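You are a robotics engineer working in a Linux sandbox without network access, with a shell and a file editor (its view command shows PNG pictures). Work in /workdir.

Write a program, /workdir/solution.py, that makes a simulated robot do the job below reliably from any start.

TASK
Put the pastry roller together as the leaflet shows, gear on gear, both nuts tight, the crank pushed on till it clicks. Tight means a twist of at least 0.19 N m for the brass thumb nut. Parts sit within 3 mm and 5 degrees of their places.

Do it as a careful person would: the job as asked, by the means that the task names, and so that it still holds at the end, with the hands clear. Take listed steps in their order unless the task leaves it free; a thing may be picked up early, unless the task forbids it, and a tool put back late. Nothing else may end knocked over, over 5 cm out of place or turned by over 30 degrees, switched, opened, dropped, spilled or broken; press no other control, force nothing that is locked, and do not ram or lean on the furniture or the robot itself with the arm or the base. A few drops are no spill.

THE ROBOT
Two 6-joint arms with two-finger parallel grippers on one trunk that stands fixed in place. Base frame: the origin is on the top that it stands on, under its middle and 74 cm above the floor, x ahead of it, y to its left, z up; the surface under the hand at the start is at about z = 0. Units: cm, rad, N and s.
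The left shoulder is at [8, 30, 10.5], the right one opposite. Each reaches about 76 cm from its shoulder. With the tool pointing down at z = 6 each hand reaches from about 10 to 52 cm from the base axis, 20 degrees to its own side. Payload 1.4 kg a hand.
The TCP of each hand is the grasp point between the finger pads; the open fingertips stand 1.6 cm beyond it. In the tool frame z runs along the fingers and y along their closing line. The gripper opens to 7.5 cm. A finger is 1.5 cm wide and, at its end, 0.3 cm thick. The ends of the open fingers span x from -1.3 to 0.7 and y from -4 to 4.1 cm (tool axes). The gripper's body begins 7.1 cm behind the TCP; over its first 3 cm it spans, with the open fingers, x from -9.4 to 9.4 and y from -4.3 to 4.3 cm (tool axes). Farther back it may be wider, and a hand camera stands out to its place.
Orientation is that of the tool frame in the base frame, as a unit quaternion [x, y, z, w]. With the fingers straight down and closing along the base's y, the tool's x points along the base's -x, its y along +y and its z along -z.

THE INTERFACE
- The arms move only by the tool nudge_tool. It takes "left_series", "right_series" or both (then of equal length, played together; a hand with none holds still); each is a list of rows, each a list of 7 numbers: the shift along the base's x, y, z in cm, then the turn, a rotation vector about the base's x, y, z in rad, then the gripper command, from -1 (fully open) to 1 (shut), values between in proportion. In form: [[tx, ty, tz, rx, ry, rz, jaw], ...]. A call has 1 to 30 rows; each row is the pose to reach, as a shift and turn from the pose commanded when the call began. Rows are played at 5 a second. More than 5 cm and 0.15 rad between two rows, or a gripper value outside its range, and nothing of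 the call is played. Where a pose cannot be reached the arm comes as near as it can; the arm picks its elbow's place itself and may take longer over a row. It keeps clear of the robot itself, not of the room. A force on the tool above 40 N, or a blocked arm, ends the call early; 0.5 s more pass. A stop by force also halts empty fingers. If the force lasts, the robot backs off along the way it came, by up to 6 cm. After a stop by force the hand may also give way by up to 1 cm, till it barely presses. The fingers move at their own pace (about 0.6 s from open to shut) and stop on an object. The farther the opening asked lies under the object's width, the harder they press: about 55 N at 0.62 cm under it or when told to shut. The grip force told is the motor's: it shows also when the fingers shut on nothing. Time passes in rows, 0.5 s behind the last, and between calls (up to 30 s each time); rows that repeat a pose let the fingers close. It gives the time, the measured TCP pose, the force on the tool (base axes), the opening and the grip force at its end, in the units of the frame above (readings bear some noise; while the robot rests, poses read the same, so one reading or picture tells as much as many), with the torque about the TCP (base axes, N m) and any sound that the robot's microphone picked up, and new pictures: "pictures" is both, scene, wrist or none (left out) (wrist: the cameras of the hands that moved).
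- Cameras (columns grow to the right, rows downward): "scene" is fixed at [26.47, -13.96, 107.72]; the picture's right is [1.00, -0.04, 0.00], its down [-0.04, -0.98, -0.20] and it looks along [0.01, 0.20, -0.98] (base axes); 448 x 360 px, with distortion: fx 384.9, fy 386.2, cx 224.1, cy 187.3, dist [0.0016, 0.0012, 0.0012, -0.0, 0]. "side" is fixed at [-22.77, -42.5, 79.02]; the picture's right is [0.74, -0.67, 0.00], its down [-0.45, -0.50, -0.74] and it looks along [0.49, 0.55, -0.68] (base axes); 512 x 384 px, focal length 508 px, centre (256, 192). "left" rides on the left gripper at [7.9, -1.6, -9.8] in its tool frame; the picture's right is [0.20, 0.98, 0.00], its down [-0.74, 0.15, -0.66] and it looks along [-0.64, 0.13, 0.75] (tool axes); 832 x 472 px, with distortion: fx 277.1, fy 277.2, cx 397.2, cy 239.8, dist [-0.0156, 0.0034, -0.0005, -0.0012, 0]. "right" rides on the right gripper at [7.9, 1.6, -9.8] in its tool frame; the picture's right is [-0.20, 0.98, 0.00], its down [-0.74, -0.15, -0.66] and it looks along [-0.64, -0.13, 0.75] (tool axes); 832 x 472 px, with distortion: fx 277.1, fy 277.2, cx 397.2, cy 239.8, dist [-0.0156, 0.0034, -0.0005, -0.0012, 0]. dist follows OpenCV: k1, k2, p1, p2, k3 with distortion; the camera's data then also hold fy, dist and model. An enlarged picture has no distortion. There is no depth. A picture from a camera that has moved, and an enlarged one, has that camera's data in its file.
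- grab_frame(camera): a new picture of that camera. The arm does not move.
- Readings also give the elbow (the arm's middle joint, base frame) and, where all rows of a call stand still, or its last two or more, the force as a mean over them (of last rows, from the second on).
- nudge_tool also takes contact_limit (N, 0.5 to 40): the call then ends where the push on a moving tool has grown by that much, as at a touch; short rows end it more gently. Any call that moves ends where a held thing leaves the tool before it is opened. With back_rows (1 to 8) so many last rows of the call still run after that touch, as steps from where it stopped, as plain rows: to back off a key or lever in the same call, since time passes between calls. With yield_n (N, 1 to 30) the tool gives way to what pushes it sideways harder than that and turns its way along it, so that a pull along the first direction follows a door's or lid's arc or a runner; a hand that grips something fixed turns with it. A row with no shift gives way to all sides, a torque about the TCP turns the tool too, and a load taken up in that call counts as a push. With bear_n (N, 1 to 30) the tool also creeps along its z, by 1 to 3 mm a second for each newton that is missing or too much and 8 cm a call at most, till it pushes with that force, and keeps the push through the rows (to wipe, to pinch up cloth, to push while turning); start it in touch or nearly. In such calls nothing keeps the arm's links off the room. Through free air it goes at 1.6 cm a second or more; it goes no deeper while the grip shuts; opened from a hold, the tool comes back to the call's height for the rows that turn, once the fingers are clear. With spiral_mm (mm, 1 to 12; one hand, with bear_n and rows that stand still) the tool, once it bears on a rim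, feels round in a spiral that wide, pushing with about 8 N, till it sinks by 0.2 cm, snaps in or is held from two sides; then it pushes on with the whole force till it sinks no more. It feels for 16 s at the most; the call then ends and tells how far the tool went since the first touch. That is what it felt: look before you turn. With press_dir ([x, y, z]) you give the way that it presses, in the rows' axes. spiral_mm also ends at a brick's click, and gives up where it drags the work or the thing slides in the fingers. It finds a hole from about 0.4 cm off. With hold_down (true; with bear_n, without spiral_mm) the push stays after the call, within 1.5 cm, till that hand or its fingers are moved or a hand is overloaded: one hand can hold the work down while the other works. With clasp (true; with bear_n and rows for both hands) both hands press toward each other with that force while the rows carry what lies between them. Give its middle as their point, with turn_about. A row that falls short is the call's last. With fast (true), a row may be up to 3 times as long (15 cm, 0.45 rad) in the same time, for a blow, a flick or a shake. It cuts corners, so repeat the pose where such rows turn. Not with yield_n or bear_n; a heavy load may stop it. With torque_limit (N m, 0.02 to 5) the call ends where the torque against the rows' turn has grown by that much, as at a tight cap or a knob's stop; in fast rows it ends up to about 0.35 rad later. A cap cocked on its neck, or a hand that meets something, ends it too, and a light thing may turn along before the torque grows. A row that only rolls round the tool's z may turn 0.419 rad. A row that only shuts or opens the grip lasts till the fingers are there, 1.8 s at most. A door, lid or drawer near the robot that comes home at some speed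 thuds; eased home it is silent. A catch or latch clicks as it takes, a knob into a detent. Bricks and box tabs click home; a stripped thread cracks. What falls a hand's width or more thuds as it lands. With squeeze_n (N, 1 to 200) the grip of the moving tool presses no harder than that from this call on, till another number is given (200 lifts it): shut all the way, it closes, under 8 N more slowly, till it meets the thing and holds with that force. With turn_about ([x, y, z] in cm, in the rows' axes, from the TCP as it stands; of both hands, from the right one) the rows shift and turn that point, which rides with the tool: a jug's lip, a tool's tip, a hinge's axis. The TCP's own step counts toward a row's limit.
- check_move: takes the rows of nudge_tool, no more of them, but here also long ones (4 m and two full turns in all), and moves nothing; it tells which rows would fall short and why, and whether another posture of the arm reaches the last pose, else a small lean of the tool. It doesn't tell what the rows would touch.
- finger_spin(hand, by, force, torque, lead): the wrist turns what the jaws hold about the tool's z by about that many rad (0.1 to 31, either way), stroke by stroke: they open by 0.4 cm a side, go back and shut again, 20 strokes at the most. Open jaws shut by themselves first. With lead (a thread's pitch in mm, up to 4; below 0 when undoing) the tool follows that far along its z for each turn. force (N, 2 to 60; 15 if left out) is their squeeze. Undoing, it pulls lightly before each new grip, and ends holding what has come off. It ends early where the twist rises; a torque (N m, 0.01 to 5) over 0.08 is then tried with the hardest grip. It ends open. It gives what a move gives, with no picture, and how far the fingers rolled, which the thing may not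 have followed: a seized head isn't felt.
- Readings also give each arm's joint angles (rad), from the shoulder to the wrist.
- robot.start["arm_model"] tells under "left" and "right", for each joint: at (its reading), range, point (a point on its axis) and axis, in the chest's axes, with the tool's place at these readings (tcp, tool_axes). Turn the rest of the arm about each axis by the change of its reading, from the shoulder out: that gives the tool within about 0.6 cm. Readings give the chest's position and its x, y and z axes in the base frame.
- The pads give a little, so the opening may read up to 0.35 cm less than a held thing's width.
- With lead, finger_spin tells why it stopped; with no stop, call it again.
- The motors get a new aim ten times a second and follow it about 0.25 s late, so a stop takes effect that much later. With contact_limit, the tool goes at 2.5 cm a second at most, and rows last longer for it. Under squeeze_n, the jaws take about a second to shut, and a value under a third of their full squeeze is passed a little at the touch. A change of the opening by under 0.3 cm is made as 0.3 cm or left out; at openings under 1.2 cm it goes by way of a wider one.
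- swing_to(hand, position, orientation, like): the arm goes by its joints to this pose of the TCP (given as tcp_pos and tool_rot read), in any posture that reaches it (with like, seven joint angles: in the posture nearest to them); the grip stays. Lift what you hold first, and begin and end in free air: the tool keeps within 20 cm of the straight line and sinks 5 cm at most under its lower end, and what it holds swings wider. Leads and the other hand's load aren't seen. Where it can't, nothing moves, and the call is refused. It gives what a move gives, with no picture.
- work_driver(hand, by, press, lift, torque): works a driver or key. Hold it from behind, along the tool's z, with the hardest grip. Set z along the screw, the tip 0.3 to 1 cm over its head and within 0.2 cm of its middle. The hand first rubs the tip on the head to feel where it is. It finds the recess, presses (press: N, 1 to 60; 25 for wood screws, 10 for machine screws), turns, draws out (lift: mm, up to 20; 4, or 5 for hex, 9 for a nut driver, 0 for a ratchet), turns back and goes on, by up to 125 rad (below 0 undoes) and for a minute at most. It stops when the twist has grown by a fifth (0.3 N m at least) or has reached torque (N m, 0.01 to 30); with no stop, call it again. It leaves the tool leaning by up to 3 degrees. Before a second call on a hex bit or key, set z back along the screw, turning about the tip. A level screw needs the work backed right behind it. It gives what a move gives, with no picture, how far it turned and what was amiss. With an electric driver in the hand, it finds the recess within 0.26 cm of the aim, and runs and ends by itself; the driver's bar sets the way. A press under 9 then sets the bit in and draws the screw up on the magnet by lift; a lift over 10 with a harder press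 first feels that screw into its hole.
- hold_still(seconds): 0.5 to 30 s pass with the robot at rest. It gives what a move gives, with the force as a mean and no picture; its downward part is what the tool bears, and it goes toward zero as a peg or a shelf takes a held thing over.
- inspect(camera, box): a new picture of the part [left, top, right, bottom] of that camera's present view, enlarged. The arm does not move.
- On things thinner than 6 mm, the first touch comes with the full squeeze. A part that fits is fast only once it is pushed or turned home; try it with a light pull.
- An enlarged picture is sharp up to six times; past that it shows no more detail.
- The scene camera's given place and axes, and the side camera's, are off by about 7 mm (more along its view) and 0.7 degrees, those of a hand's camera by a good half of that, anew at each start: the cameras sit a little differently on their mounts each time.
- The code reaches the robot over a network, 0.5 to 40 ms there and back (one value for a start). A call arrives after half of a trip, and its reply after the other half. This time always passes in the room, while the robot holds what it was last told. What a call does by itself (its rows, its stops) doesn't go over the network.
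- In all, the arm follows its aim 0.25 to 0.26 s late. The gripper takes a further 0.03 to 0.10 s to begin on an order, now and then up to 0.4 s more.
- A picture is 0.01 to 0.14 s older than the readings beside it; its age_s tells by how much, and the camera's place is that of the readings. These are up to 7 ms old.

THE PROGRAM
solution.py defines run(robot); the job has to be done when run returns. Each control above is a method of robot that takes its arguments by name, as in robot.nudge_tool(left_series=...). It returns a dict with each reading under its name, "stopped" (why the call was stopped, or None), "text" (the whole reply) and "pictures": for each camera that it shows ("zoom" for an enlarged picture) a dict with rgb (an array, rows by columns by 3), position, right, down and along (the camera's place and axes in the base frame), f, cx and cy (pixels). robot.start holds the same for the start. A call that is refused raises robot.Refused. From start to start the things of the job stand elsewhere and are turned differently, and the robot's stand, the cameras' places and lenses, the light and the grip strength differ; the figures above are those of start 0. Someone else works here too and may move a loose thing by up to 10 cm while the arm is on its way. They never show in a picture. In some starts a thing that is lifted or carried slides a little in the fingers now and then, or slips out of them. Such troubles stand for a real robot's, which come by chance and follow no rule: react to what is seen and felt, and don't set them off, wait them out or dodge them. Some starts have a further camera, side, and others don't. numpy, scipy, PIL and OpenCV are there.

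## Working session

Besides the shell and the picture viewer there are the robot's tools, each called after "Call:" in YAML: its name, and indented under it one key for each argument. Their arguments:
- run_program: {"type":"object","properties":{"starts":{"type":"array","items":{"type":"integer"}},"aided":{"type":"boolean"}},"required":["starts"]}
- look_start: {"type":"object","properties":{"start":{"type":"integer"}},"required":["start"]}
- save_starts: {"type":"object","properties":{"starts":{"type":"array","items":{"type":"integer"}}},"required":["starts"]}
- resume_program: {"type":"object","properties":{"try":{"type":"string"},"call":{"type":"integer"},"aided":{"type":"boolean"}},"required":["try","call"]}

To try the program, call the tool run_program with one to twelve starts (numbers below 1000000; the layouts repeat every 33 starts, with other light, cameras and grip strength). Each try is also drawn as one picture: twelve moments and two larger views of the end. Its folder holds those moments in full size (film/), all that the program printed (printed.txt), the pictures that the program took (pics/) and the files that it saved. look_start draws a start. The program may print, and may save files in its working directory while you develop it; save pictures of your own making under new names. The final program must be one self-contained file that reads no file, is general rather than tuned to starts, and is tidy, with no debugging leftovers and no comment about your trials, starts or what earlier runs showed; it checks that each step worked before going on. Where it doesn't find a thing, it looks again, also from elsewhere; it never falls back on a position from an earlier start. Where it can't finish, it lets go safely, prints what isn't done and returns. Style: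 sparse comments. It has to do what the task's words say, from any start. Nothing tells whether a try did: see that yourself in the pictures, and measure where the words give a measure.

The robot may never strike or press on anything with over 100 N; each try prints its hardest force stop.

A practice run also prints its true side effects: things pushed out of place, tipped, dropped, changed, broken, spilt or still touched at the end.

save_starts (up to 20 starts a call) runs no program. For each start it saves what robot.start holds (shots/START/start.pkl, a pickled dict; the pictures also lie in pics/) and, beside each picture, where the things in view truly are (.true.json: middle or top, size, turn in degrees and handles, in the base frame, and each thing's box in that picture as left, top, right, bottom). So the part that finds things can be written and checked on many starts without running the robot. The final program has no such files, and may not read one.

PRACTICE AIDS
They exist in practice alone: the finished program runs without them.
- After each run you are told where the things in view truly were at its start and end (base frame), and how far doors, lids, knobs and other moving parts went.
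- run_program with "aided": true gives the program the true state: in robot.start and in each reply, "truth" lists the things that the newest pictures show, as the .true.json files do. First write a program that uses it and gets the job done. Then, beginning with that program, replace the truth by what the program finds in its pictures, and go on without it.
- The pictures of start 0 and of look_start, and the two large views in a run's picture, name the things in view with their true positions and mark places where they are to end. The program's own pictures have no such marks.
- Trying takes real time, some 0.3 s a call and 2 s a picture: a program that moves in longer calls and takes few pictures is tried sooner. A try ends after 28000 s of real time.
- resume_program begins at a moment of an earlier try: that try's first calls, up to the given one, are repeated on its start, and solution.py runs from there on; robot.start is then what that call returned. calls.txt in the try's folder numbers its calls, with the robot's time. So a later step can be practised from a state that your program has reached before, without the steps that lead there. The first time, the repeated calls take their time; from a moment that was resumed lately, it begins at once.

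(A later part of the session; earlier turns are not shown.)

```bash
cd /workdir && cat build.sh && wc -l src/*.py && cat src/8_parts.py
```

```text
#!/bin/sh
cd /workdir
if [ "$1" = final ]; then python tmp/final.py; else cat src/*.py tmp/dev_base.py ${1:-tmp/dev_run.py} > solution.py; fi
python -m py_compile solution.py
   175 src/1_geometry.py
   163 src/2_model.py
   225 src/3_shapes.py
   315 src/4_vision.py
   301 src/5_arm.py
   328 src/6_cell.py
   128 src/7_frame.py
   412 src/8_parts.py
   163 src/9_fasten.py
  2210 total


# ---------------------------------------------------------- choosing grips

def ease(arm, part, tools, away, opening):
    """How freely the open hand gets to each tool pose from a shift away; -inf where it can't."""
    shape, tools = tools.shape[:-2], tools.reshape(-1, 4, 4)
    _, firsts, copies = np.unique(tools.round(2) + 0.0, axis=0, return_index=True, return_inverse=True)
    q = arm.joints_for(np.array([np.eye(4), shift(away)])[:, None] @ tools[firsts])
    slack = np.minimum.reduce([arm.leeway(q), q[..., 2] + 1.05, 1.25 - np.abs(q[..., 4])]).min(0)
    gaps, least = np.where(slack > 0.075 * arm.cell.caution, 0.6, -1), 0.25 * arm.cell.caution - 0.175
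    for postures in q:
        good = gaps > least
        if good.any():
            gaps[good] = np.minimum(gaps[good], arm.gaps(postures[good], min(opening, 7.5), [part], False, 0.7, True))
    scores = 2 * np.minimum(slack, 0.25) + np.minimum(0.5 * gaps, 5 * gaps) + np.abs(tools[firsts, 2, 2])
    return np.where(gaps > least, scores, -np.inf)[copies].reshape(shape)


def lying_ease(cell, part, poses):
    """By pose, then arm and grip."""
    tools = poses[:, None] @ part.kind.grips
    return np.hstack([ease(arm, part, tools, 4 * Z, part.kind.width + cell.spare) for arm in cell.arms])


def righting_ease(cell, part, poses):
    """By pose, then arm and pinch; far more for pinches that come from nearer the part's top."""
    kind, scores = part.kind, np.empty((len(poses), 2, len(part.kind.pinches)))
    for (i, arm), span in itertools.product(enumerate(cell.arms), set(kind.spans)):
        tools = poses[:, None] @ kind.pinches[kind.spans == span]
        scores[:, i, kind.spans == span] = ease(arm, part, tools, 4 * Z, span + cell.spare)
    return (scores - 10 * kind.pinches[:, 2, 2]).reshape(len(poses), -1)


def seat_ease(cell, part, seat, grips):
    """By twin, then arm and grip; less where the camera would have a poor view of the seat's mouth."""
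    tools, out = seat.pose @ part.kind.twins[:, None] @ grips, cell.frame.pose[:3, :3] @ seat.out
    mouth, away, scores = seat.pose[:3, 3] + (seat.depth + 0.4) * seat.out, (seat.depth - seat.release + 0.5) * out, []
    for arm in cell.arms:
        eyes = (tools @ arm.mount)[..., :3, 3] + seat.depth * seat.out
        poor = 1.5 * cell.assembly.hides(mouth, eyes, 0.25) + 0.7 * np.maximum(0, 4 - cell.assembly.distance(eyes))
        released = shift(seat.release * out) @ cell.frame.pose @ tools
        scores.append(ease(arm, part, released, away, part.kind.width + 0.7) - poor)
    return np.hstack(scores)


def free_spots(cell, part, count, rests):
    """Poses in which a part can be laid in a tray or on the table between the trays, and a bonus for room."""
    random, sides = np.random.default_rng(0), [thing.centre[1] for thing in cell.trays + [cell.frame]]
    poses = flat(*random.uniform((10, min(sides) - 12, 0), (45, max(sides) + 12, 2 * np.pi), (6000, 3)).T)
    poses = poses @ np.array(rests)[random.integers(len(rests), size=len(poses))]
    points = apply(poses, thinned(part.model.points, 50))
    in_tray = np.any([tray.covers(points, -1.8).all(1) for tray in cell.trays], 0)
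    on_table = ~np.any([tray.covers(points, 1.5).any(1) for tray in cell.trays], 0)
    on_table &= (poses[:, 1, 3] > min(sides)) & (poses[:, 1, 3] < max(sides))
    poses[in_tray, 2, 3] += TRAY_FLOOR
    poses = poses[in_tray | on_table][:6 * count]
    room = clearance([(part.model, poses)], cell.things([part, *cell.trays]) + cell.pegs, 3, floor=False)
    bonus = 0.2 * room - 0.05 * np.maximum(0, 20 - norm(poses[:, :2, 3]))
    return poses[room > 1.2][:count], bonus[room > 1.2][:count, None]


def plan(cell, seat, parts):
    """A part for a seat, the arm and grip, and either its twin in the seat or a spot from which it can get there."""
    taking = np.vstack([lying_ease(cell, part, part.pose[None]) for part in parts])
    part = parts[taking.max(1).argmax()]
    seating = seat_ease(cell, part, seat, part.kind.grips)
    worth, spot = np.where(seating > seating.max() - 1.2, seating, -np.inf).max(0), None
    if not np.isfinite(taking + worth).any():
        spots, bonus = free_spots(cell, part, 200, part.kind.rests)
        laying = lying_ease(cell, part, spots) + bonus
        for _ in range(3):
            onward = (laying + (laying + worth).max(1, keepdims=True)) / 3
            worth = onward.max(0)
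            if np.isfinite(taking + worth).any():
                spot = spots[onward[:, np.argmax(taking.max(0) + worth)].argmax()]
                break
        else:
            part.lost, part.awkward, cell.caution = True, cell.caution < 0.6, cell.caution / 2
            raise Failed(f'no hand can bring the {part.kind.name} to its place')
    best = np.argmax(taking.max(0) + worth)
    arm, grip = divmod(best, len(part.kind.grips))
    twin = part.kind.twins[seating[:, best].argmax()]
    return parts[taking[:, best].argmax()], cell.arms[arm], part.kind.grips[grip], twin, spot


# ------------------------------------------------------- taking and laying

# Ways in which a part may lie off in the fingers: sunk, slide, swing, and the share of edges that settles it
OFF_CENTRE = 0, 0.6, 8, 0.33
SLIPS = (0.25, 0.2, 4, 0.6), (0.7, 0.3, 4, 0.55), OFF_CENTRE, (0, 0.9, 30, 0)


def see_held(cell, arm, doubt, picture=None, slips=SLIPS, least=0.2):
    """Whether the part can be made out in the fingers, about as thought or slid; if so, its grip is refined."""
    part, expected, M = arm.held, arm.tool @ arm.grip, inv(arm.grip)
    picture = picture or arm.look(apply(expected, part.model.points), 1.5)
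    picture.blockers, best, most = cell.things(), 0.0, 12
    for sunk, slide, swing, enough in ((0, doubt, 15 * doubt, 0.58), *slips):
        prior = shift(0, 0, -sunk) @ expected
        spread = spread_of((slide, 0.05, slide), np.array([0.8, swing, 0.8]) * DEG, M[:3, 3] + M[:3, 2], M[:3, :3])
        starts = [capture([picture], part.model, prior, spread, blur, 300) for blur in (0.1, 0.3) if slide > doubt]
        for T in starts or [prior]:
            T, _, found = fit([picture], part.model, T, spread, max(0.1, 1.5 * doubt), prior)
            swung = norm(twist(inv(expected) @ T)[3:])  # a flat face fits as well when mirrored far round
            matches = found * len(picture.visible(part.model, T)[0]) / min(1 + 4 * swung ** 2, 1.7)
            say('see_held', slide, round(found, 2), twist(inv(expected) @ T) * [1, 1, 1, 57, 57, 57], round(matches))
            if found > 1.12 * best and matches > 1.12 * most:
                best, most, part.pose = found, matches, T
        if best > max(enough, least):
            break
    if best > least:
        arm.grip = inv(arm.tool) @ part.pose
    return best > least


def seize(arm, part, grip, width):
    """Closes the open fingers round a part, and tells whether they hold it."""
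    opened = arm.width
    arm.jaws(0)
    say('gripped', arm.opening, arm.miss())
    if abs(arm.opening + 0.1 - width) > 0.3:
        arm.jaws(opened)
        return False
    arm.held, arm.grip, arm.hold_width, arm.trim = part, inv(arm.tool) @ part.pose, arm.opening, np.zeros(6)
    arm.grip[1, 3] -= (arm.grip @ grip)[1, 3]
    return True


def pick(cell, arm, part, grip, width):
    cell.other(arm).park()
    arm.width, arm.trim = min(7.5, width + cell.spare), np.zeros(6)
    arm.travel(arm.nearest(shift(0, 0, 4) @ part.pose @ grip))
    if not cell.confirm(part, [arm.look(part.points, 1.5)]):
        raise Failed(f'the {part.kind.name} is not where it was')
    if arm.width < width + 1.2:
        arm.reach(shift(0, 0, 2) @ part.pose @ grip, 0.1)
    arm.reach(part.pose @ grip, 0.15)
    part.lost = True
    if norm(arm.miss()) > 0.6:
        raise Failed(f'the hand did not get down to the {part.kind.name}')
    if not seize(arm, part, grip, width):
        raise Failed(f'the fingers did not close on the {part.kind.name}')
    plain = part.model.radius < 4 and not part.tipped and cell.caution == 1
    if not see_held(cell, arm, 0.15, slips=[OFF_CENTRE], least=0.44 if plain else 0.2):
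        cell.caution *= 0.9
        let_go(arm, cell.spare, 5 * Z)
        raise Failed(f'the {part.kind.name} cannot be made out in the fingers')
    part.lost = False
    arm.line(shift(0, 0, 4) @ arm.tool)


def let_go(arm, spare, away):
    arm.release()
    arm.jaws(arm.hold_width + 0.08 + spare)
    arm.trim = np.zeros(6)
    arm.line(shift(away) @ arm.pose_at(arm.goal), 1.2)


def lay_down(cell, arm, spot, sure=True):
    """Unless it is sure to stay as laid, the part has to be found anew."""
    part = arm.held
    arm.travel(arm.nearest(shift(0, 0, 4) @ spot @ inv(arm.grip)), settle=True)
    arm.learn(0.8)
    seen = see_held(cell, arm, 0.1)
    arm.line(shift(0, 0, -0.2) @ spot @ inv(arm.grip), 0.6, settle=True)
    say('laid', arm.miss())
    let_go(arm, cell.spare, 5 * Z)
    part.pose, part.lost = spot, not (seen and sure)


def on_edge(part, spots, grip):
    """The spots, tilted a little where that spares the hand a steep lean; let go there, the part drops into place."""
    along, centre = (spots @ inv(grip))[:, :3, 2], shift(part.model.centre)
    tilt = np.clip(np.arccos(np.clip(-along[:, 2], -1, 1)) - 36 * DEG, 0, 15 * DEG)
    tilted = spots @ centre
    tilted[:, :3, :3] = rot(unit(np.cross(along, -Z)) * tilt[:, None]) @ tilted[:, :3, :3]
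    return spots @ inv(resting(part.model, spots)) @ resting(part.model, tilted @ inv(centre))


def put_aside(cell, arm):
    """Lays the held part down upright, or else so that it can be taken from nearer its top."""
    part = arm.held
    sides = [T for T in part.kind.falls if T[2, 2] < 0.5]
    as_held = [resting(part.model, turn(Y, np.pi) @ pose(arm.grip[:3, :3]))]
    for rests in filter(len, (part.kind.rests, sides, as_held)):
        spots, bonus = free_spots(cell, part, 500, rests)
        tilted = on_edge(part, spots, arm.grip) if len(part.kind.falls) else spots
        scores = ease(arm, part, tilted @ inv(arm.grip), 4 * Z, arm.hold_width + cell.spare) + bonus[:, 0]
        best = [i for i in np.argsort(-scores)[:120] if np.isfinite(scores[i])]
        if best and rests is sides:
            scores[best] += righting_ease(cell, part, spots[best]).max(1).clip(-50)
        if best:
            return lay_down(cell, arm, tilted[max(best, key=scores.__getitem__)], sure=False)
    raise Failed(f'there is no place to lay the {part.kind.name}')


def set_straight(cell, part):
    """Takes a part that is tipped or hemmed in by any pinch, until it stands upright with room about it."""
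    for attempt in itertools.count():
        if not (part.kind.falls and (part.tipped or part.awkward)):
            return
        part.awkward = False
        scores = righting_ease(cell, part, part.pose[None])[0]
        if attempt == 5 or not np.isfinite(scores).any():
            part.lost, cell.caution = True, cell.caution / 2
            raise Failed(f'the {part.kind.name} could not be set straight')
        arm, best = divmod(scores.argmax(), len(part.kind.pinches))
        say('RIGHT', part.kind.name, arm, part.pose[2, :3], part.kind.pinches[best][:3, 2], part.kind.spans[best], (part.pose @ part.kind.pinches[best])[:3, 2])
        pick(cell, cell.arms[arm], part, part.kind.pinches[best], part.kind.spans[best])
        put_aside(cell, cell.arms[arm])
        cell.find_lost()


def fetch(cell, seat):
    """Takes a part for a seat in a grip that fits there, laying it down for a new grip if need be."""
    parts = [part for part in cell.parts if part.kind is seat.kind and part.seat is None]
    for _ in range(5):
        cell.find_lost()
        for part in parts:
            set_straight(cell, part)
        part, arm, grip, twin, spot = plan(cell, seat, parts)
        say('FETCH', part.kind.name, arm.side, grip[:3, 3], grip[:3, 2], rotvec(twin[:3, :3]) / DEG, spot is not None and (spot[:2, 3], heading(spot) / DEG))
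        pick(cell, arm, part, grip, part.kind.width)
        if spot is None:
            return Fitting(cell, arm, seat, twin)
        lay_down(cell, arm, spot)
    raise Failed(f'the {seat.kind.name} could not be taken')


# ------------------------------------------------------------ fitting parts

class Fitting:
    """Bringing the part in an arm's fingers into its seat."""

    def __init__(self, cell, arm, seat, twin):
        self.cell, self.arm, self.seat, self.part, self.landmark = cell, arm, seat, arm.held, cell.assembly
        scores = seat_ease(cell, arm.held, seat, inv(arm.grip)[None])[:, cell.arms.index(arm)]
        self.twin = arm.held.kind.twins[scores.argmax()] if np.isfinite(scores).any() else twin

    @property
    def place(self):
        return self.cell.frame.pose @ self.seat.pose

    @property
    def outward(self):
        return self.place[:3, :3] @ self.seat.out

    def tool(self, out):
        """The tool pose that holds the part so many cm out of its seat."""
        return self.place @ shift(np.multiply.outer(out, self.seat.out)) @ self.twin @ inv(self.arm.grip)

    def offset(self):
        return (inv(self.place) @ self.arm.tool @ self.arm.grip)[:3, 3]

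    def out(self):
        return self.offset() @ self.seat.out

    def push(self, force):
        """What to add to the aims to push the part inward."""
        return self.arm.yielding(self.arm.goal, self.place[:3, 3], -force * self.outward)

    def see(self, doubt):
        """Measures the held part and the frame about its seat in one picture."""
        cell, arm, seat, part = self.cell, self.arm, self.seat, self.part
        mouth = shift((seat.depth - 1) * self.outward) @ self.place
        picture = arm.look(np.vstack(apply(np.array([mouth, arm.tool @ arm.grip]), part.model.points)), 1 + 12 * doubt)
        if not see_held(cell, arm, 0.03 + doubt / 6, picture if doubt < 0.1 else None):
            raise Failed(f'the {part.kind.name} cannot be made out in the fingers')
        centre = (inv(cell.frame.pose) @ mouth)[:3, 3]
        level = flat(*mouth[:2, 3], heading(mouth), FEET) @ shift(-centre * [1, 1, 0])
        spread = spread_of((doubt, doubt, 0.02), np.array([0.25, 0.25, 4 * doubt]) * DEG, centre)
        T, found = cell.fit_frame([picture], level, spread, 1.5 * doubt, [part])
        if found > 0.25:
            cell.place_frame(T)
        return found > 0.25

    def lowest(self):
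        """How deep the fingers can go with the part and still open."""
        outs = np.linspace(0, self.seat.release + 0.7 * (self.seat.release > 0), 10)
        q = self.arm.joints_for(self.tool(outs))
        gaps = np.where(self.arm.leeway(q) > 0, self.arm.gaps(q, self.part.kind.width + 0.7, load=False), -1)
        say('lowest', gaps, self.arm.leeway(q).min())
        if gaps.max() < -0.15:
            raise Failed(f'the {self.part.kind.name} sits badly in the fingers')
        return outs[np.argmax(gaps >= min(0.15, gaps.max()))]

    def feel_round(self, T, radius):
        """Circles about a tool pose with a light push."""
        angles = 0.1 * radius * np.sin(np.arange(13) * np.pi / 3)
        waggle = self.place @ turn(self.seat.out, angles) @ inv(self.place)
        circle = shift(radius * np.vstack([spokes(self.outward, 12), 0 * Z])) @ waggle @ T
        self.arm.play(self.arm.nearest(circle), self.push(1 if self.seat.out is Z else 4))

    def sink(self, out, enough, step, aside=np.eye(4)):
        """Aims the part at so many cm out and tells whether it got in far enough; if need be, it feels round."""
        self.arm.line(aside @ self.tool(out), step)
        for radius in (0.25, 0.5, 0.8):
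            say('after', self.offset(), self.arm.reading['force'])
            if self.out() < enough:
                break
            self.feel_round(aside @ self.tool(out), radius)
        return self.out() < enough

    def caught(self):
        """Whether the seat holds the part from all sides."""
        places, T = [], self.arm.pose_at(self.arm.goal)
        for aside in 0.9 * spokes(self.outward, 3):
            self.arm.line(shift(aside) @ T)
            places.append(self.offset())
        self.arm.line(T, settle=True)
        say('caught', norm(places - np.mean(places, 0)).mean(), np.array(places).ravel())
        return norm(places - np.mean(places, 0)).mean() < 0.35

    def enter(self):
        """Lines the part up by sight and brings it into the mouth of its seat."""
        arm, depth = self.arm, self.seat.depth
        self.lowest()
        arm.travel(arm.nearest(self.tool(depth + self.seat.wait)), settle=True)
        arm.learn(0.8)
        if not (self.see(0.4) or self.see(0.9)):
            raise Failed('the frame is not where it was')
        across = unit(np.cross(self.outward, self.part.centre - arm.camera[:3, 3]))
        along = np.cross(self.outward, across)
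        for aside in shift(0.25 * np.array([0 * Z, 0 * Z, along, -along, across, -across])):
            self.lowest()
            arm.reach(self.tool(depth + 0.4), 0.3)
            self.see(0.08)
            arm.reach(aside @ self.tool(depth + 0.3))
            say('before', self.offset())
            if self.sink(depth - 0.8, depth - 0.45, 0.3, aside) and (self.part.model is not NUT or self.caught()):
                return
            arm.line(self.tool(depth + 0.8))
            self.see(0.25)
        raise Failed(f'the {self.part.kind.name} did not go in')

    def lower(self):
        """Whether the part slides down its seat as far as the fingers can follow."""
        seat = self.seat
        if self.part.model is PRESSURE and self.out() > seat.depth - 0.7:  # its flange may lie on the roller's end
            self.feel_round(self.tool(seat.depth - 0.8), 0.25)
            say('felt', self.offset())
        *stages, last = np.linspace(seat.depth - 0.8, self.lowest(), int((seat.depth - seat.release) / 2.7) + 2)[1:]
        say('seated', last)
        return (all(self.sink(out, out + 0.7, 0.7) for out in stages)
                and self.sink(last - 0.2, last + 0.25 + 0.5 * seat.release, 0.7))

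    def leave(self, spare, height):
        let_go(self.arm, spare, height * Z)
        self.cell.join(self.part, self.seat.pose @ self.twin)

    def gauge(self):
        """How far the part is seen to stand out of its seat; None if it is not there."""
        cell, seat, part, frame = self.cell, self.seat, self.part, self.cell.frame.pose
        picture = self.arm.look(apply(self.place, part.model.points), 4)
        picture.blockers = cell.things([cell.frame, *cell.mounted]) + [(part.model, part.pose)]
        spread = spread_of(0.25, (0.3 * DEG, 0.3 * DEG, DEG), seat.pose[:3, 3])
        seen = fit([picture], self.landmark, frame, spread, 0.35)[0]
        picture.blockers = [(model, seen @ inv(frame) @ T) for model, T in cell.things([part])]
        poses = seen @ seat.pose @ part.kind.twins
        home = poses[merit([picture], part.model, poses, 0.4).argmax()]
        spread = spread_of(0.06 + 0.4 * seat.out, (2 + 3 * seat.out) * DEG)
        starts = home, capture([picture], part.model, home, spread, 0.25, 200)
        T, found = best_fit([picture], part.model, starts, spread, 0.15, home)
        say('gauge', part.kind.name, round(found, 2), twist(inv(home) @ T) * [1, 1, 1, 57, 57, 57], (inv(self.place) @ seen @ seat.pose)[:3, 3])
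        out = (inv(home) @ T)[:3, 3] @ seat.out
        return out if found > 0.35 and out > -0.4 else None

    def reach_in(self, out, spare):
        """Brings the empty fingers, so much wider than the part, to where they would hold it so many cm out."""
        self.arm.width = self.part.kind.width + spare
        self.arm.travel(self.arm.nearest(self.tool(self.seat.depth + 3)), settle=True)
        self.arm.learn(0.8)
        self.arm.line(self.tool(max(out, self.seat.release)), settle=True)

    def take_back(self, out):
        """Draws the part out again, if the fingers find it about so many cm out of its seat."""
        arm, part, above = self.arm, self.part, self.tool(self.seat.depth + 3)
        self.reach_in(out, 1.1)
        part.pose = self.tool(out) @ arm.grip
        if seize(arm, part, inv(arm.grip), part.kind.width):
            self.cell.join(part, None)
            part.lost = False
        arm.line(above, 0.7)

    def check(self, allowed):
        """Sees that the part is home: looks again if in doubt, presses it down if proud, or else draws it out."""
        arm, part, seen = self.arm, self.part, []
        for attempt in range(6):
            if (out := self.gauge()) is not None:
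                if out < allowed:
                    return
                seen.append(out)
            if out is not None and attempt % 2 and self.seat.out is Z:
                self.reach_in(0, -0.9)
                arm.line(self.tool(self.seat.depth + 3))
            else:
                arm.face(thinned(part.points, 20), 12, 24, 0.3)
        if not seen:
            self.cell.join(part, None)
            part.lost = True
        if part.model not in (NUT, CRANK):
            self.take_back(min(seen, default=self.seat.release))
        raise Failed(f'the {part.kind.name} is not in its place')

    def set_in(self):
        for _ in range(3):
            self.enter()
            if self.lower():
                return self.leave(0.7, max(2.5, self.seat.depth - self.out() + 2))
            self.arm.line(self.tool(self.seat.depth + 1), 0.7)
        raise Failed(f'the {self.part.kind.name} stuck on its way in')
```

```bash
cd /workdir && cat src/3_shapes.py
```

```text
# The frame's own axes: x toward the crank, y away from the feed table.
CHEEK, SLOT, POST_TOP, STUD_TOP, STUD = 8.5, 2.0, 12.9, 15.35, 4.5
FEET, TRAY_FLOOR = 0.3, 0.4


def frame_model():
    m = Model(0.3, 'green').box((-10.5, 10.5), (-7, 7), (0, 1.2))
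    for side in (-1, 1):
        x = side * CHEEK
        m.box((x - 0.8, x + 0.8), (-1.4, 5.4), (1, 5.9))
        m.rod((x, -0.5, 12.5), (x, -0.5, 14.2), 0.29, 'steel').rod((x, STUD, 12.5), (x, STUD, 15.3), 0.28, 'steel')
        for k in (-1, 1):
            m.box((x - 0.8, x + 0.8), (SLOT + 1.3 * k, SLOT + 3.4 * k), (5.8, POST_TOP))
            m.box((5 * side + 0.26 * k, 5 * side + 0.63 * k), (-6.37, -1.63), (1, 2.23))
            m.box((5 * side - 0.63, 5 * side + 0.63), (2 * k - 4, 2.37 * k - 4), (1, 2.23))
    return m.done(0.04)


def block_model(colour, height, notch):
    m = Model(0.12, colour)
    for xs, y in (((-1.35, -0.86), 1.7), ((-0.87, 0.87), 1.26), ((0.86, 1.35), 1.7)):
        m.box(xs, (-y, y), (0, height - notch))
        for k in (-1, 1) if notch else ():
            m.box(xs, (0.56 * k, y * k), (height - notch - 0.01, height))
    return m.done(0.02)


def roller_model(end):
    m = Model(0.25, 'steel').rod((-6.85, 0, 0), (6.85, 0, 0), 1.8).rod((-7.05, 0, 0), (7.05, 0, 0), 1.6)
    return m.rod((-11.02, 0, 0), (end, 0, 0), 0.49).rod((-11, 0, 0), (-10.2, 0, 0), 1.85, 'black').done()


def crank_model():
    m = Model(0.12, 'green').rod((0, 0, 0), (2.35, 0, 0), 1.1).box((1.77, 2.27), (0, 4.95), (-0.62, 0.62))
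    m.rod((2.82, 4.41, 0), (6.63, 4.41, 0), 1.1, 'wood').rod((2.43, 4.41, 0), (7.04, 4.41, 0), 0.7, 'wood')
    return m.ring(0 * X, -X, 0.68).done()


def tray_model(length, width):
    m = Model(0.8, 'steel').box((-length, length), (-width, width), (0, TRAY_FLOOR))
    for k in (-1, 1):
        m.box((k * length, k * (length - 0.6)), (-width, width), (0.1, 1.2))
        m.box((-length, length), (k * width, k * (width - 0.6)), (0.1, 1.2))
    return m.done()


@functools.cache
def fingers_model(opening):
    """Both fingers in the tool's frame."""
    m = Model(0.3, 'black', halo=0.12, contour=True)
    cuts = ((1.6, (-0.61, 0.62), (0, 0.27)), (-1.09, (-2.93, 0.62), (0.065, 0.76)),
            (-4, (-4.78, 0.64), (0.135, 1.95)), (-7.1, (-9.3, 0.72), (0.2, 3.1)))
    for side in (-1, 1):
        faces = [[(x, side * (opening / 2 + y), z) for x in xs for y in ys] for z, xs, ys in cuts]
        for near, far in zip(faces, faces[1:]):
            m.convex(near + far)
    m.done()
    m.edges = m.edges[m.edges[:, 2] > -3.8]
    return m


def camera_model(mount):
    m = Model(0.8).rod((-3, 0, -12), mount[:3, 3] - 1.2 * mount[:3, 2], 0.6)
    return m.convex(apply(mount, np.array(list(itertools.product((-1.4, 1.4), (-1.4, 1.4), (-2.7, 0)))))).done()


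PALM = Model(0.8, halo=0.4).box((-9.4, 1), (-4.3, 4.3), (-8.8, -7.1)).box((-9.2, -6), (-2, 2), (-11.2, -8))
PALM.rod((-4.4, 0, -8), (-4.4, 0, -20), 3.3).box((-9.4, 1), (-4.3, 4.3), (-7.2, -6.25)).done()
FRAME = frame_model()
BEARING = block_model('brass', 1.8, 1.12)
SPACER = block_model('black', 3.8, 1.1)
PRESSURE = block_model('red', 1.44, 0)
CAP = Model(0.12, 'green').box((-0.9, 0.9), (-3.5, 3.5), (0, 1.1))
CAP.ring(2.5 * Y + 1.1 * Z, Z, 0.37).ring(-2.5 * Y + 1.1 * Z, Z, 0.37).done(0.01)
NUT = Model(0.1, 'brass').rod((0, 0, 0.5), (0, 0, 1.6), 1.275).rod((0, 0, 0), (0, 0, 0.6), 0.7)
NUT.ring(1.6 * Z, Z, 0.33).ring(0 * Z, -Z, 0.42).done()
LONG_ROLLER, SHORT_ROLLER = roller_model(12.4), roller_model(10.0)
AXLE_END = Model(0.1).rod((10.4, 0, 0), (12.4, 0, 0), 0.49).done()
PEGS = Model(0.5).box((-6, -3), (-2, 2), (-1.8, -0.9)).box((3, 6), (-2, 2), (-1.8, -0.9)).done()  # round a roller
FEED_TABLE = Model(0.2).box((-6, 6), (-2.1, 2.1), (6.5, 7.5), 'grey')
FEED_TABLE.box((-5.2, -4.8), (-1.93, 1.93), (0, 6.6)).box((4.8, 5.2), (-1.93, 1.93), (0, 6.6)).done(0.01)
CRANK = crank_model()
ARM_LINKS = {0: Model(1.5).rod((0, 0, 0), (0, 0, 14), 5).done(),
             1: Model(1.5).rod((0, 0, 0), (0, 0, 29), 4.2).done(),
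             2: Model(1.5).rod((1, 0, 6), (26.5, 0, 6), 3.8).rod((0, 0, -2), (3, 0, 8), 5).done(),
             3: Model(1.2).rod((7.4, 0, -3.4), (7.4, 0, 6.5), 3.3).rod((0, 0, 0), (7.4, 0, 3), 3.6).done()}
TRUNK = Model(1.5).rod((0.5, 0, 0), (0.5, 0, 6), 4.8).rod((0.5, 0, 6), (-20, 0, 60), 2.5)
TRUNK.box((2.3, 9.7), (20, 40), (0, 2)).box((2.3, 9.7), (-40, -20), (0, 2)).done()
FAR_SIDE = Model(3).convex([(x, y, z) for x, z in ((50, 0), (70, 0), (68, 28)) for y in (-70, 70)]).done()
UNSEEN = Model(3).box((17, 70), (-70, 70), (0, 16)).box((47, 70), (-70, 70), (0, 26)).done()


def turns(axis, degrees):
    return turn(axis, np.array(degrees) * DEG)


def grips(yaws, spot, leans=range(-30, 31, 10)):
    """Tool poses from above. spot: where the fingertips pinch, toward the camera and up."""
    return np.array([turn(Z, yaw * DEG) @ shift(-spot[0], 0, spot[1]) @ turn(Y, np.pi + lean * DEG) @ shift(0, 0, -1)
                     for yaw in yaws for lean in leans])


def pinches(point, axis, width, shallow=0.0):
    """Tool poses all round a closing axis through a point, each with the width between the fingers."""
    angles = np.add.outer(range(0, 360, 90), (-38, -20, 0, 20, 38)).ravel()
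    first = pose(np.array([np.cross(axis, spokes(axis, 1)[0]), axis, spokes(axis, 1)[0]]).T, point)
    tools = first @ turns(Y, angles) @ turns(Z, (0, 180))[:, None] @ shift(0, 0, -1 - shallow)
    return [(tool, width) for tool in np.vstack(tools)]


def resting(model, poses):
    """The poses, each raised or lowered till the model stands on z = 0."""
    return shift(-apply(poses, np.vstack(model.corners))[..., 2].min(-1)[..., None] * Z) @ poses


class Kind:
    """A sort of thing. anchor: a point of a telling colour; period: of its turn about z; rests: how it lies."""

    def __init__(self, name, model, colour, anchor, step, period, rests=(0,)):
        self.name, self.model, self.colour, self.anchor, self.step = name, model, colour, anchor, step
        self.period, self.rests, self.falls = period, resting(model, turns(X, rests)), []

    def handled(self, width, grips, twins, weight=0.3):
        """width: between the fingers; twins: turns that leave it as good in its seat."""
        self.width, self.grips, self.twins, self.weight = width, grips, twins, weight
        return self

    def tipping(self, about_x, about_y, *pinches):
        """How else it can lie after a fall, and how it can be taken then."""
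        self.falls = [resting(self.model, turn(axis, angle * DEG))
                      for axis, angles in ((X, about_x), (Y, about_y)) for angle in angles]
        self.pinches, self.spans = map(np.array, zip(*itertools.chain(*pinches)))
        return self

    def apart(self, A, B):
        """About how far the surface moves from one pose to the other, symmetry aside."""
        M = inv(A) @ B
        swing = abs((heading(M) + self.period / 2) % self.period - self.period / 2) if self.period else 0
        return norm(apply(M, self.model.centre[None])[0] - self.model.centre) + self.model.radius * (
            swing + norm(M[:3, 2] - Z))


class Thing:
    def __init__(self, kind, T, score=0.0):
        self.kind, self.model, self.pose, self.score = kind, kind.model, T, score
        self.seat, self.lost, self.awkward = None, False, False

    @property
    def centre(self):
        return apply(self.pose, self.model.centre[None])[0]

    @property
    def points(self):
        return apply(self.pose, self.model.points)

    @property
    def tipped(self):
        return len(self.kind.falls) > 0 and self.pose[2, 2] < 0.9

    def covers(self, spots, margin=0.3):
        """Whether spots lie within its footprint."""
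        sides = ConvexHull(self.points[:, :2]).equations
        return (spots[..., :2] @ sides[:, :2].T + sides[:, 2]).max(-1) < margin


def block_kind(name, model, colour, anchor, spot, middle, shallow, falls=(90, 180)):
    holds = grips((90, 270), spot, range(-30, 41, 10))
    return Kind(name, model, colour, anchor, 0.4, np.pi).handled(2.7, holds, HALF_TURNS).tipping(
        falls, (90,), pinches(middle * Z, X, 2.7, shallow), pinches(middle * Z, Y, 3.4, shallow))


def roller_kind(name, model):
    holds = np.vstack([grips((0, 180), (ahead, -0.4), range(-20, 21, 10)) for ahead in (0, 2.8)])
    return Kind(name, model, 'black', (-10.6, 0, 0.8), 0.5, 2 * np.pi).handled(
        3.6, holds, turns(X, range(-30, 31, 10)), 3)


HALF_TURNS = turns(Z, (0, 180))
KINDS = {kind.name: kind for kind in (
    Kind('frame', FRAME, 'green', (0, 0, 1.2), 1.2, 2 * np.pi),
    Kind('narrow tray', tray_model(15, 11), 'steel', (0, 0, 0.4), 1.5, np.pi),
    Kind('wide tray', tray_model(15, 14), 'steel', (0, 0, 0.4), 1.5, np.pi),
    block_kind('bearing', BEARING, 'brass', (0, 0.9, 1.4), (0.63, 1.1), 0.9, 0.3),
    block_kind('spacer', SPACER, 'black', (0, 0, 2.5), (0.2, 2.3), 1.6, 0),
    block_kind('pressure block', PRESSURE, 'red', (0, 0, 1.1), (0.1, 1.25), 0.72, 0.5, (90,)),
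    roller_kind('long roller', LONG_ROLLER),
    roller_kind('short roller', SHORT_ROLLER),
    Kind('feed table', FEED_TABLE, 'grey', (0, 0, 7.3), 0.8, np.pi)
    .handled(4.2, np.vstack([grips((0, 180), (ahead, 6.3)) for ahead in (0, 2.5)]), HALF_TURNS, 1)
    .tipping((91.5, 180), (), *[pinches((0, y, 7), Z, 1.0) for y in (-0.8, 0.8)],
             *[pinches((x, 0, 1.5), X, 0.4) for x in (-5, 5)]),
    Kind('cap', CAP, 'green', (0, 0, 0.9), 0.4, np.pi)
    .handled(1.8, grips((90, 270), (0.1, 0.95)), HALF_TURNS)
    .tipping((), (90,), pinches(0.55 * Z, Y, 7.0, 0.65), pinches(0.55 * Z, X, 1.8, 0.65)),
    Kind('nut', NUT, 'brass', (0.7, 0, 1.3), 0.3, 0)
    .handled(2.56, grips(range(0, 360, 30), (0, 0.9), [-14]), turns(Z, range(0, 360, 15)))
    .tipping((40, 90, 180), (), *[pinches(1.05 * Z, axis, 2.56, 0.55) for axis in rot(np.outer((0, 1, 2), Z)) @ X]),
    Kind('crank', CRANK, 'green', (1.2, 0, 0.5), 0.4, 2 * np.pi, (0, 180))
    .handled(2.2, np.vstack(shift(4.7, 4.4, 0) @ turns(X, (0, 180))[:, None] @ grips((0, 180), (0, 0))),
             turns(X, range(0, 360, 15))))}


class Seat:
    """A part's place in the frame's axes. It enters depth cm out, and the fingers fit in as far as release cm out."""

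    def __init__(self, name, place, depth, release=0.0, out=Z):
        self.kind, self.pose, self.depth, self.release = KINDS[name], shift(place), depth, release
        self.out, self.wait = out, 3.4 if self.kind.width == 2.7 else 1.5


def pair(name, y, z, entry, release=0.0):
    return [Seat(name, (side * CHEEK, y, z), entry - z, release) for side in (-1, 1)]


SEATS = [Seat('feed table', (0, -4, 1.2), 1.03),
         *pair('bearing', SLOT, 5.9, POST_TOP, 1.8),
         Seat('long roller', (0, SLOT, 7.07), POST_TOP + 0.5 - 7.07),
         *pair('spacer', SLOT, 7.7, POST_TOP),
         Seat('short roller', (0, SLOT, 10.9), POST_TOP + 0.5 - 10.9),
         *pair('pressure block', SLOT, 11.5, POST_TOP, 0.8),
         *pair('cap', SLOT, 12.94, STUD_TOP),
         *pair('nut', STUD, 14.04, STUD_TOP, 0.55),
         Seat('crank', (10.7, SLOT, 7.07), 1.6, out=X)]
```

```bash
cd /workdir && cat src/5_arm.py
```

```text
# -------------------------------------------------------------------- arms

TREMBLE = np.linspace(FRICTION_LAG + [0.007, 0, 0, 0.002, 0.006, 0.006], 0.5 * FRICTION_LAG, 12)
TREMBLE *= np.cos(np.arange(12) * np.pi / 2)[:, None]


@functools.cache
def viewing_postures():
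    """Random postures in which the arm's weight holds shoulder and wrist to one side of their backlash."""
    bounds = [-1.4, -1, -1, 0.3, -1.1, -1.95], [1.4, 0.8, 1, 1.45, 1.1, 1.95]
    postures = np.random.default_rng(0).uniform(*bounds, (90000, 6))
    torques = np.vstack([gravity_torque(chain(np.eye(4), q)) for q in batches(postures, 5000)])
    return postures[(torques[:, 1] > 80) & (torques[:, 3] > 0)]


class Arm:
    """One arm. Joint angles are as the motors read them; poses are true ones, by the calibration."""

    def __init__(self, cell, side):
        self.cell, self.side = cell, side
        self.sign = 1 if side == 'left' else -1
        start = cell.robot.start
        self.base = shift(np.array(start['chest position']).round(1) * [1, 1, 0] + [6, 30 * self.sign, 0])
        self.take(start)
        view = Picture(start['pictures'][side])
        self.lens = view.f, view.c, view.size
        self.given_mount = inv(forward(self.base, self.q)) @ view.camera
        self.white = np.median(view.rgb[-70:, 330:470].reshape(-1, 3), 0)
        self.housing = camera_model(self.given_mount)
        self.sightings, self.finger_sighting = [], None
        self.calibrate(ERROR_MEANS)
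        self.postures = viewing_postures()
        self.eyes = np.vstack([forward(self.base, q) @ self.given_mount for q in batches(self.postures, 5000)])
        self.used = []
        self.goal, self.aim = self.q.copy(), self.q.copy()
        self.parked = np.array([self.sign, -0.3, -0.05, 1.35, 0, 0])
        self.lead, self.trim = np.zeros(6), np.zeros(6)
        self.width, self.held, self.grip, self.hold_width = min(self.opening, 7.5), None, None, 0.0

    def calibrate(self, errors):
        self.errors, self.offset, self.bias = errors, errors[:6], errors[6:9]
        self.stand, self.mount = self.base @ pose(rot(errors[9:12])), self.given_mount @ untwist(errors[12:])

    def take(self, reply):
        self.reading = {key[len(self.side) + 1:]: value for key, value in reply.items() if key.startswith(self.side)}
        self.q = inverse(self.base, pose(Rotation.from_quat(self.reading['tool_rot']).as_matrix(),
                                         self.reading['tcp_pos']))
        self.opening = self.reading['opening']

    def error(self, q):
        """How far the true joint angles lie from those read. The bias of the tool's position takes 0.15 rad at most."""
        links = chain(self.base, q)
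        bias = np.linalg.inv(jacobian(links, links[..., 6, :3, 3]) + 1e-6 * np.eye(6))[..., :3] @ self.bias
        bias /= np.maximum(1, np.abs(bias).max(-1, keepdims=True) / 0.15)
        return self.offset + bias + FLEX * gravity_torque(links)

    def links(self, q):
        return chain(self.stand, q + self.error(q))

    def pose_at(self, q):
        return self.links(q)[..., 6, :, :]

    def joints_for(self, T):
        q = true = inverse(self.stand, T)
        for _ in range(5):
            q = true - self.error(q)
        return q

    def limits(self, q):
        error = self.error(q)
        return LOW - np.minimum(error + 0.035, 0), HIGH - np.maximum(error - 0.035, 0)

    def leeway(self, q):
        """How far the joints are from their nearest limit."""
        low, high = self.limits(q)
        return np.minimum(q - low, high - q).min(-1)

    def nearest(self, T):
        """Joint angles that reach the position of T, leaning the tool as far as the limits demand."""
        for _ in range(8):
            wanted = self.joints_for(T)
            low, high = self.limits(wanted)
            q = np.clip(wanted, low + 0.04, high - 0.04)
            if np.all(q == wanted):
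                break
            T = pose(self.pose_at(q)[..., :3, :3], T[..., :3, 3])
        return q

    @property
    def tool(self):
        return self.pose_at(self.q)

    @property
    def camera(self):
        return self.tool @ self.mount

    def hand(self, tools, opening=None):
        opening = self.opening if opening is None else opening
        return [(fingers_model(round(opening * 10) / 10), tools), (PALM, tools), (self.housing, tools)]

    def body(self, q, opening=None, load=True):
        links = self.links(q)
        tools = links[..., 6, :, :]
        parts = self.hand(tools, opening) + [(ARM_LINKS[i], links[..., i, :, :]) for i in (1, 2, 3)]
        return parts + ([(self.held.model, tools @ self.grip)] if self.held and load else [])

    def gaps(self, q, opening=None, ignore=(), load=True, most=2.0, planning=False):
        """For each posture, the least gap to the things, the table and the robot itself."""
        body, other = self.body(q, opening, load), self.cell.other(self)
        rest = other.body(other.parked if planning else other.q) + [(ARM_LINKS[0], other.stand)]
        folded = [(model, inv(body[3][1]) @ tools) for model, tools in body[:3]]
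        own, spare = [(ARM_LINKS[0], self.stand), (TRUNK, np.eye(4))], 1.5 * self.cell.caution
        return np.minimum.reduce([
            clearance(body, self.cell.things(ignore), most),
            clearance(body[1:3], [], most + 0.7) - 0.7,
            clearance(body, rest, most + 3, floor=False) - 3,
            clearance(body[:3], own, most + 2, floor=False) - 0.5 - spare,
            clearance(folded, [(ARM_LINKS[1], np.eye(4))], most + 1.5, floor=False) - spare])

    # Moving

    def yielding(self, q, point, force, torque=(0, 0, 0)):
        """How far the aims must lie beyond the joints to exert a force at a point, and a torque."""
        J = jacobian(self.links(q), point)
        return np.einsum('...wj,...w->...j', J, np.concatenate(np.broadcast_arrays(force, torque), -1)) / STIFFNESS

    def play(self, path, extra=0.0, lead=True, settle=False, **options):
        """Plays joint angles as rows, aiming ahead for friction and weight. Returns the last reply.

        With settle it ends in a dying tremble, which centres the joints in their friction and backlash."""
        path, aims = np.atleast_2d(path), []
        for q in path:
            self.lead = np.clip(self.lead + 3 * (q - self.goal), -FRICTION_LAG, FRICTION_LAG) * lead
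            self.goal = q
            aims.append(q + self.lead + self.trim)
        if settle:
            path, aims = np.vstack([path, self.goal + 0 * TREMBLE]), np.vstack([aims, self.goal + self.trim + TREMBLE])
            self.lead = np.zeros(6)
        aims = aims + np.zeros_like(path) + extra
        if self.held:
            centres = apply(self.pose_at(path) @ self.grip, self.held.model.centre[None])[:, 0]
            aims += self.yielding(path, centres, self.held.kind.weight * Z)
        aims = np.clip(aims, LOW + 0.02, HIGH - 0.02)
        steps = np.diff(forward(self.base, np.vstack([self.aim, aims])), axis=0)
        sizes = np.maximum(norm(steps[:, :3, 3]) / 4.5, norm(steps[:, :3, :3].reshape(-1, 9)) / 0.18)
        parts = (sizes / (3 if options.get('fast') else 1)).astype(int) + 1
        aims = np.vstack([np.linspace(a, b, n + 1)[1:] for a, b, n in zip(np.vstack([self.aim, aims]), aims, parts)])
        while len(aims):
            now, poses = forward(self.base, self.aim), forward(self.base, aims[:30])
            turns = rotvec(poses[:, :3, :3] @ now[:3, :3].T)
            n = np.argmax(np.r_[norm(turns), 9] > 2.8)
            rows = np.c_[poses[:, :3, 3] - now[:3, 3], turns, np.full(len(poses), 1 - self.width / 3.75)][:n]
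            reply = self.cell.call('nudge_tool', **{self.side + '_series': rows.tolist()}, **options)
            short = re.search(r'out of reach.*?row (\d+)', reply['text'])
            self.aim, aims = aims[int(short[1] if short else n) - 1], aims[n:]
            if reply['stopped']:
                self.goal, self.aim, self.lead = self.q.copy(), self.q.copy(), np.zeros(6)
            elif short:
                reply['stopped'], self.goal = 'out of reach', self.q.copy()
            if self.held and self.opening < self.hold_width - 0.6:
                self.held.lost = True
                raise Failed(f'the {self.release().kind.name} slipped from the fingers')
            if reply['stopped']:
                break
        return reply

    def release(self):
        part, self.held = self.held, None
        part.pose = self.tool @ self.grip
        return part

    def rezero(self):
        """Comes to rest in free air, and puts what it misses there down to a drift of the commanded pose."""
        self.trim = np.zeros(6)
        self.play(self.goal, settle=True)
        say("rezero", self.side, self.miss(), (self.goal - self.q) * 1000)
        self.aim, self.goal = self.aim + self.q - self.goal, self.q.copy()

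    def paced(self, corners, step):
        """Rows along joint-space corners, about step cm apart, starting and ending gently."""
        fine = np.vstack([np.linspace(a, b, 12)[:-1] for a, b in zip(corners, corners[1:])] + [corners[-1]])
        moves = np.diff(forward(self.base, fine), axis=0)
        lengths = np.maximum(norm(moves[:, :3, 3]), 24 * norm(moves[:, :3, :3].reshape(-1, 9)))
        way = np.r_[0, np.cumsum(np.maximum(lengths, 25 * np.abs(np.diff(fine, axis=0)).max(1)) + 1e-6)]
        n = int(way[-1] / step + 1.9)
        pace = np.minimum(np.minimum(np.arange(1, n + 1), np.arange(n, 0, -1)), 2.5)
        return np.array([np.interp(np.cumsum(pace) / pace.sum() * way[-1], way, joint) for joint in fine.T]).T

    def line(self, T, step=1.0, **options):
        """Moves the tool straight to a pose."""
        corners = self.nearest(between(self.pose_at(self.goal), T, np.linspace(0, 1, 7)[1:]))
        return self.play(np.vstack([self.paced(np.vstack([self.goal, corners]), step), corners[-1]]), **options)

    def raised(self, q, height):
        T = self.pose_at(q)
        T[..., 2, 3] = np.maximum(T[..., 2, 3], height)
        return self.nearest(T)

    def way_to(self, q):
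        """The corners of a way to joint angles that keeps clear of everything."""
        ends, opening = np.array([self.goal, q]), max(self.opening, self.width)
        tools, room = self.pose_at(ends), self.gaps(ends, opening)
        if room[1] < -0.1:
            raise Failed(f'something is in the way of the {self.side} hand')

        def allowed(postures):
            places = self.pose_at(postures)[:, :3, 3]
            away = norm(places[:, None] - tools[:, :3, 3])
            high = places[:, 2] >= np.minimum((tools[:, 2, 3] - 1 + 0.3 * away).min(1), 11)
            needed = np.minimum((room - 0.15 + widening * away).min(1), 1.8)
            return high & (self.gaps(postures, opening) >= needed)

        random, above = np.random.default_rng(0), self.raised(np.repeat(ends, 3, 0), [12, 21, 29] * 2)
        for count, lowest, widening in ((14, 27, 0.2), (40, 12, 0.1), (120, 12, 0.03)):
            others = ends[0] + random.uniform(-0.2, 1.2, (count, 1)) * (ends[1] - ends[0])
            others = self.raised(others + random.normal(0, 0.3, (count, 6)), random.uniform(lowest, 28, count))
            near = self.nearest(shift(random.normal(6 * Z, 4, (count // 5, 1, 3))) @ tools).reshape(-1, 6)
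            nodes = np.vstack([above, others, near])
            nodes = np.vstack([ends, nodes[allowed(nodes)]])
            way = shortest_way(nodes, lambda i, j: allowed(self.paced(nodes[[i, j]], 1.5)).all())
            if way is not None:
                return way
        raise Failed('there is no free way')

    def travel(self, q, settle=False):
        rows = self.paced(self.way_to(q), 2.6 if self.held else 3.6)
        reply = self.play(np.vstack([rows, q]), settle=settle)
        if norm((self.tool - self.pose_at(q))[:3, 3]) > 2:
            raise Failed(f'the {self.side} arm did not get through: {reply["stopped"] or "it is held back"}')

    def reach(self, T, tolerance=0.05):
        """Comes to rest at a pose close by, trimming the aim by what it misses."""
        for gain in (0.8, 0.5, 0.4):
            self.line(T, settle=True)
            self.learn(gain)
            if norm(self.miss() * [1, 1, 0.5]) < tolerance:
                break

    def learn(self, gain):
        say('    learn', self.miss(), (self.goal - self.q) * 1000, self.trim * 1000)
        self.trim = np.clip(self.trim + gain * (self.goal - self.q), -0.04, 0.04)

    def miss(self):
        """From where the fingertips should be to where they are."""
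        return np.subtract(*apply(self.pose_at(np.array([self.q, self.goal])), 1.6 * Z[None])[:, 0])

    def park(self):
        if norm(self.parked - self.goal) > 0.1:
            self.travel(self.parked)

    def jaws(self, width, **options):
        self.width = float(np.clip(width, 0, 7.5))
        return self.play([self.goal] * 3, **options)

    # Seeing

    def look(self, points=None, margin=0.0):
        """A picture of the hand's camera; with points, enlarged on them with a margin in cm."""
        if points is None:
            data = self.cell.call('grab_frame', camera=self.side)['pictures'][self.side]
        else:
            f, c, size = self.lens
            local = apply(inv(self.camera), np.atleast_2d(points))
            depth = np.maximum(local[:, 2:], 3)
            low = (f * (local[:, :2] - margin) / depth + c).min(0).clip(0, size - 40)
            high = (f * (local[:, :2] + margin) / depth + c).max(0).clip(low + 30, size)
            box = [int(edge) for edge in (*low, *high)]
            data = self.cell.call('inspect', camera=self.side, box=box)['pictures']['zoom']
        picture = Picture(data, self.camera, self.hand(self.tool)[:2], self.white)
        picture.arm, picture.q = self, self.q
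        return picture

    def update(self, picture):
        """Places one of its pictures anew, by the present calibration."""
        tool = self.pose_at(picture.q)
        picture.camera, picture.hand = tool @ self.mount, [(model, tool) for model, _ in picture.hand]

    def face(self, points, near, far, variety=0.0):
        """Goes where the camera, near to far away, sees points well; variety favours postures not used before."""
        rays = points.mean(0) - self.eyes[:, :3, 3]
        aimed = np.sum(self.eyes[:, :3, 2] * unit(rays), 1) > 0.8
        picks = np.flatnonzero(aimed & (norm(rays) > near) & (norm(rays) < far) & (unit(rays)[:, 2] < -0.45))
        q, cameras = self.postures[picks], self.eyes[picks]
        local = apply(inv(cameras), points)
        u, v = np.moveaxis(local[..., :2] / np.maximum(local[..., 2:], 0.1), -1, 0)
        beside_fingers = np.abs(u) > 0.25 + 0.7 * v + self.width / 12 * (v > -0.25)
        free = (np.abs(u) < 1.2) & (v > -0.7) & (v < 0.4) & (beside_fingers | (v < -0.25))
        sight = np.mean(free * (cameras[:, None, 2, 3] - points[:, 2]) * near / norm(local) ** 2, 1) * free.mean(1)
        novelty = norm(q[:, None] - self.postures[self.used])
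        novelty += norm(cameras[:, None, :3, 3] - self.eyes[self.used, :3, 3]) / 12
        score = sight + variety * novelty.min(1, initial=4) * (sight > 0.2) - 0.02 * norm(q - self.goal)
        score -= 0.3 * (variety > 0) * (norm(cameras[:, :3, 3] - self.camera[:3, 3]) < 13)
        order = np.argsort(-score)[:400]
        if len(order):
            order = order[(self.leeway(q[order]) > 0.03) & (self.gaps(q[order], most=2.5) >= 2.5)]
        if not len(order):
            raise Failed(f'no view for the {self.side} camera')
        self.used.append(picks[order[0]])
        self.travel(q[order[0]], settle=True)
```

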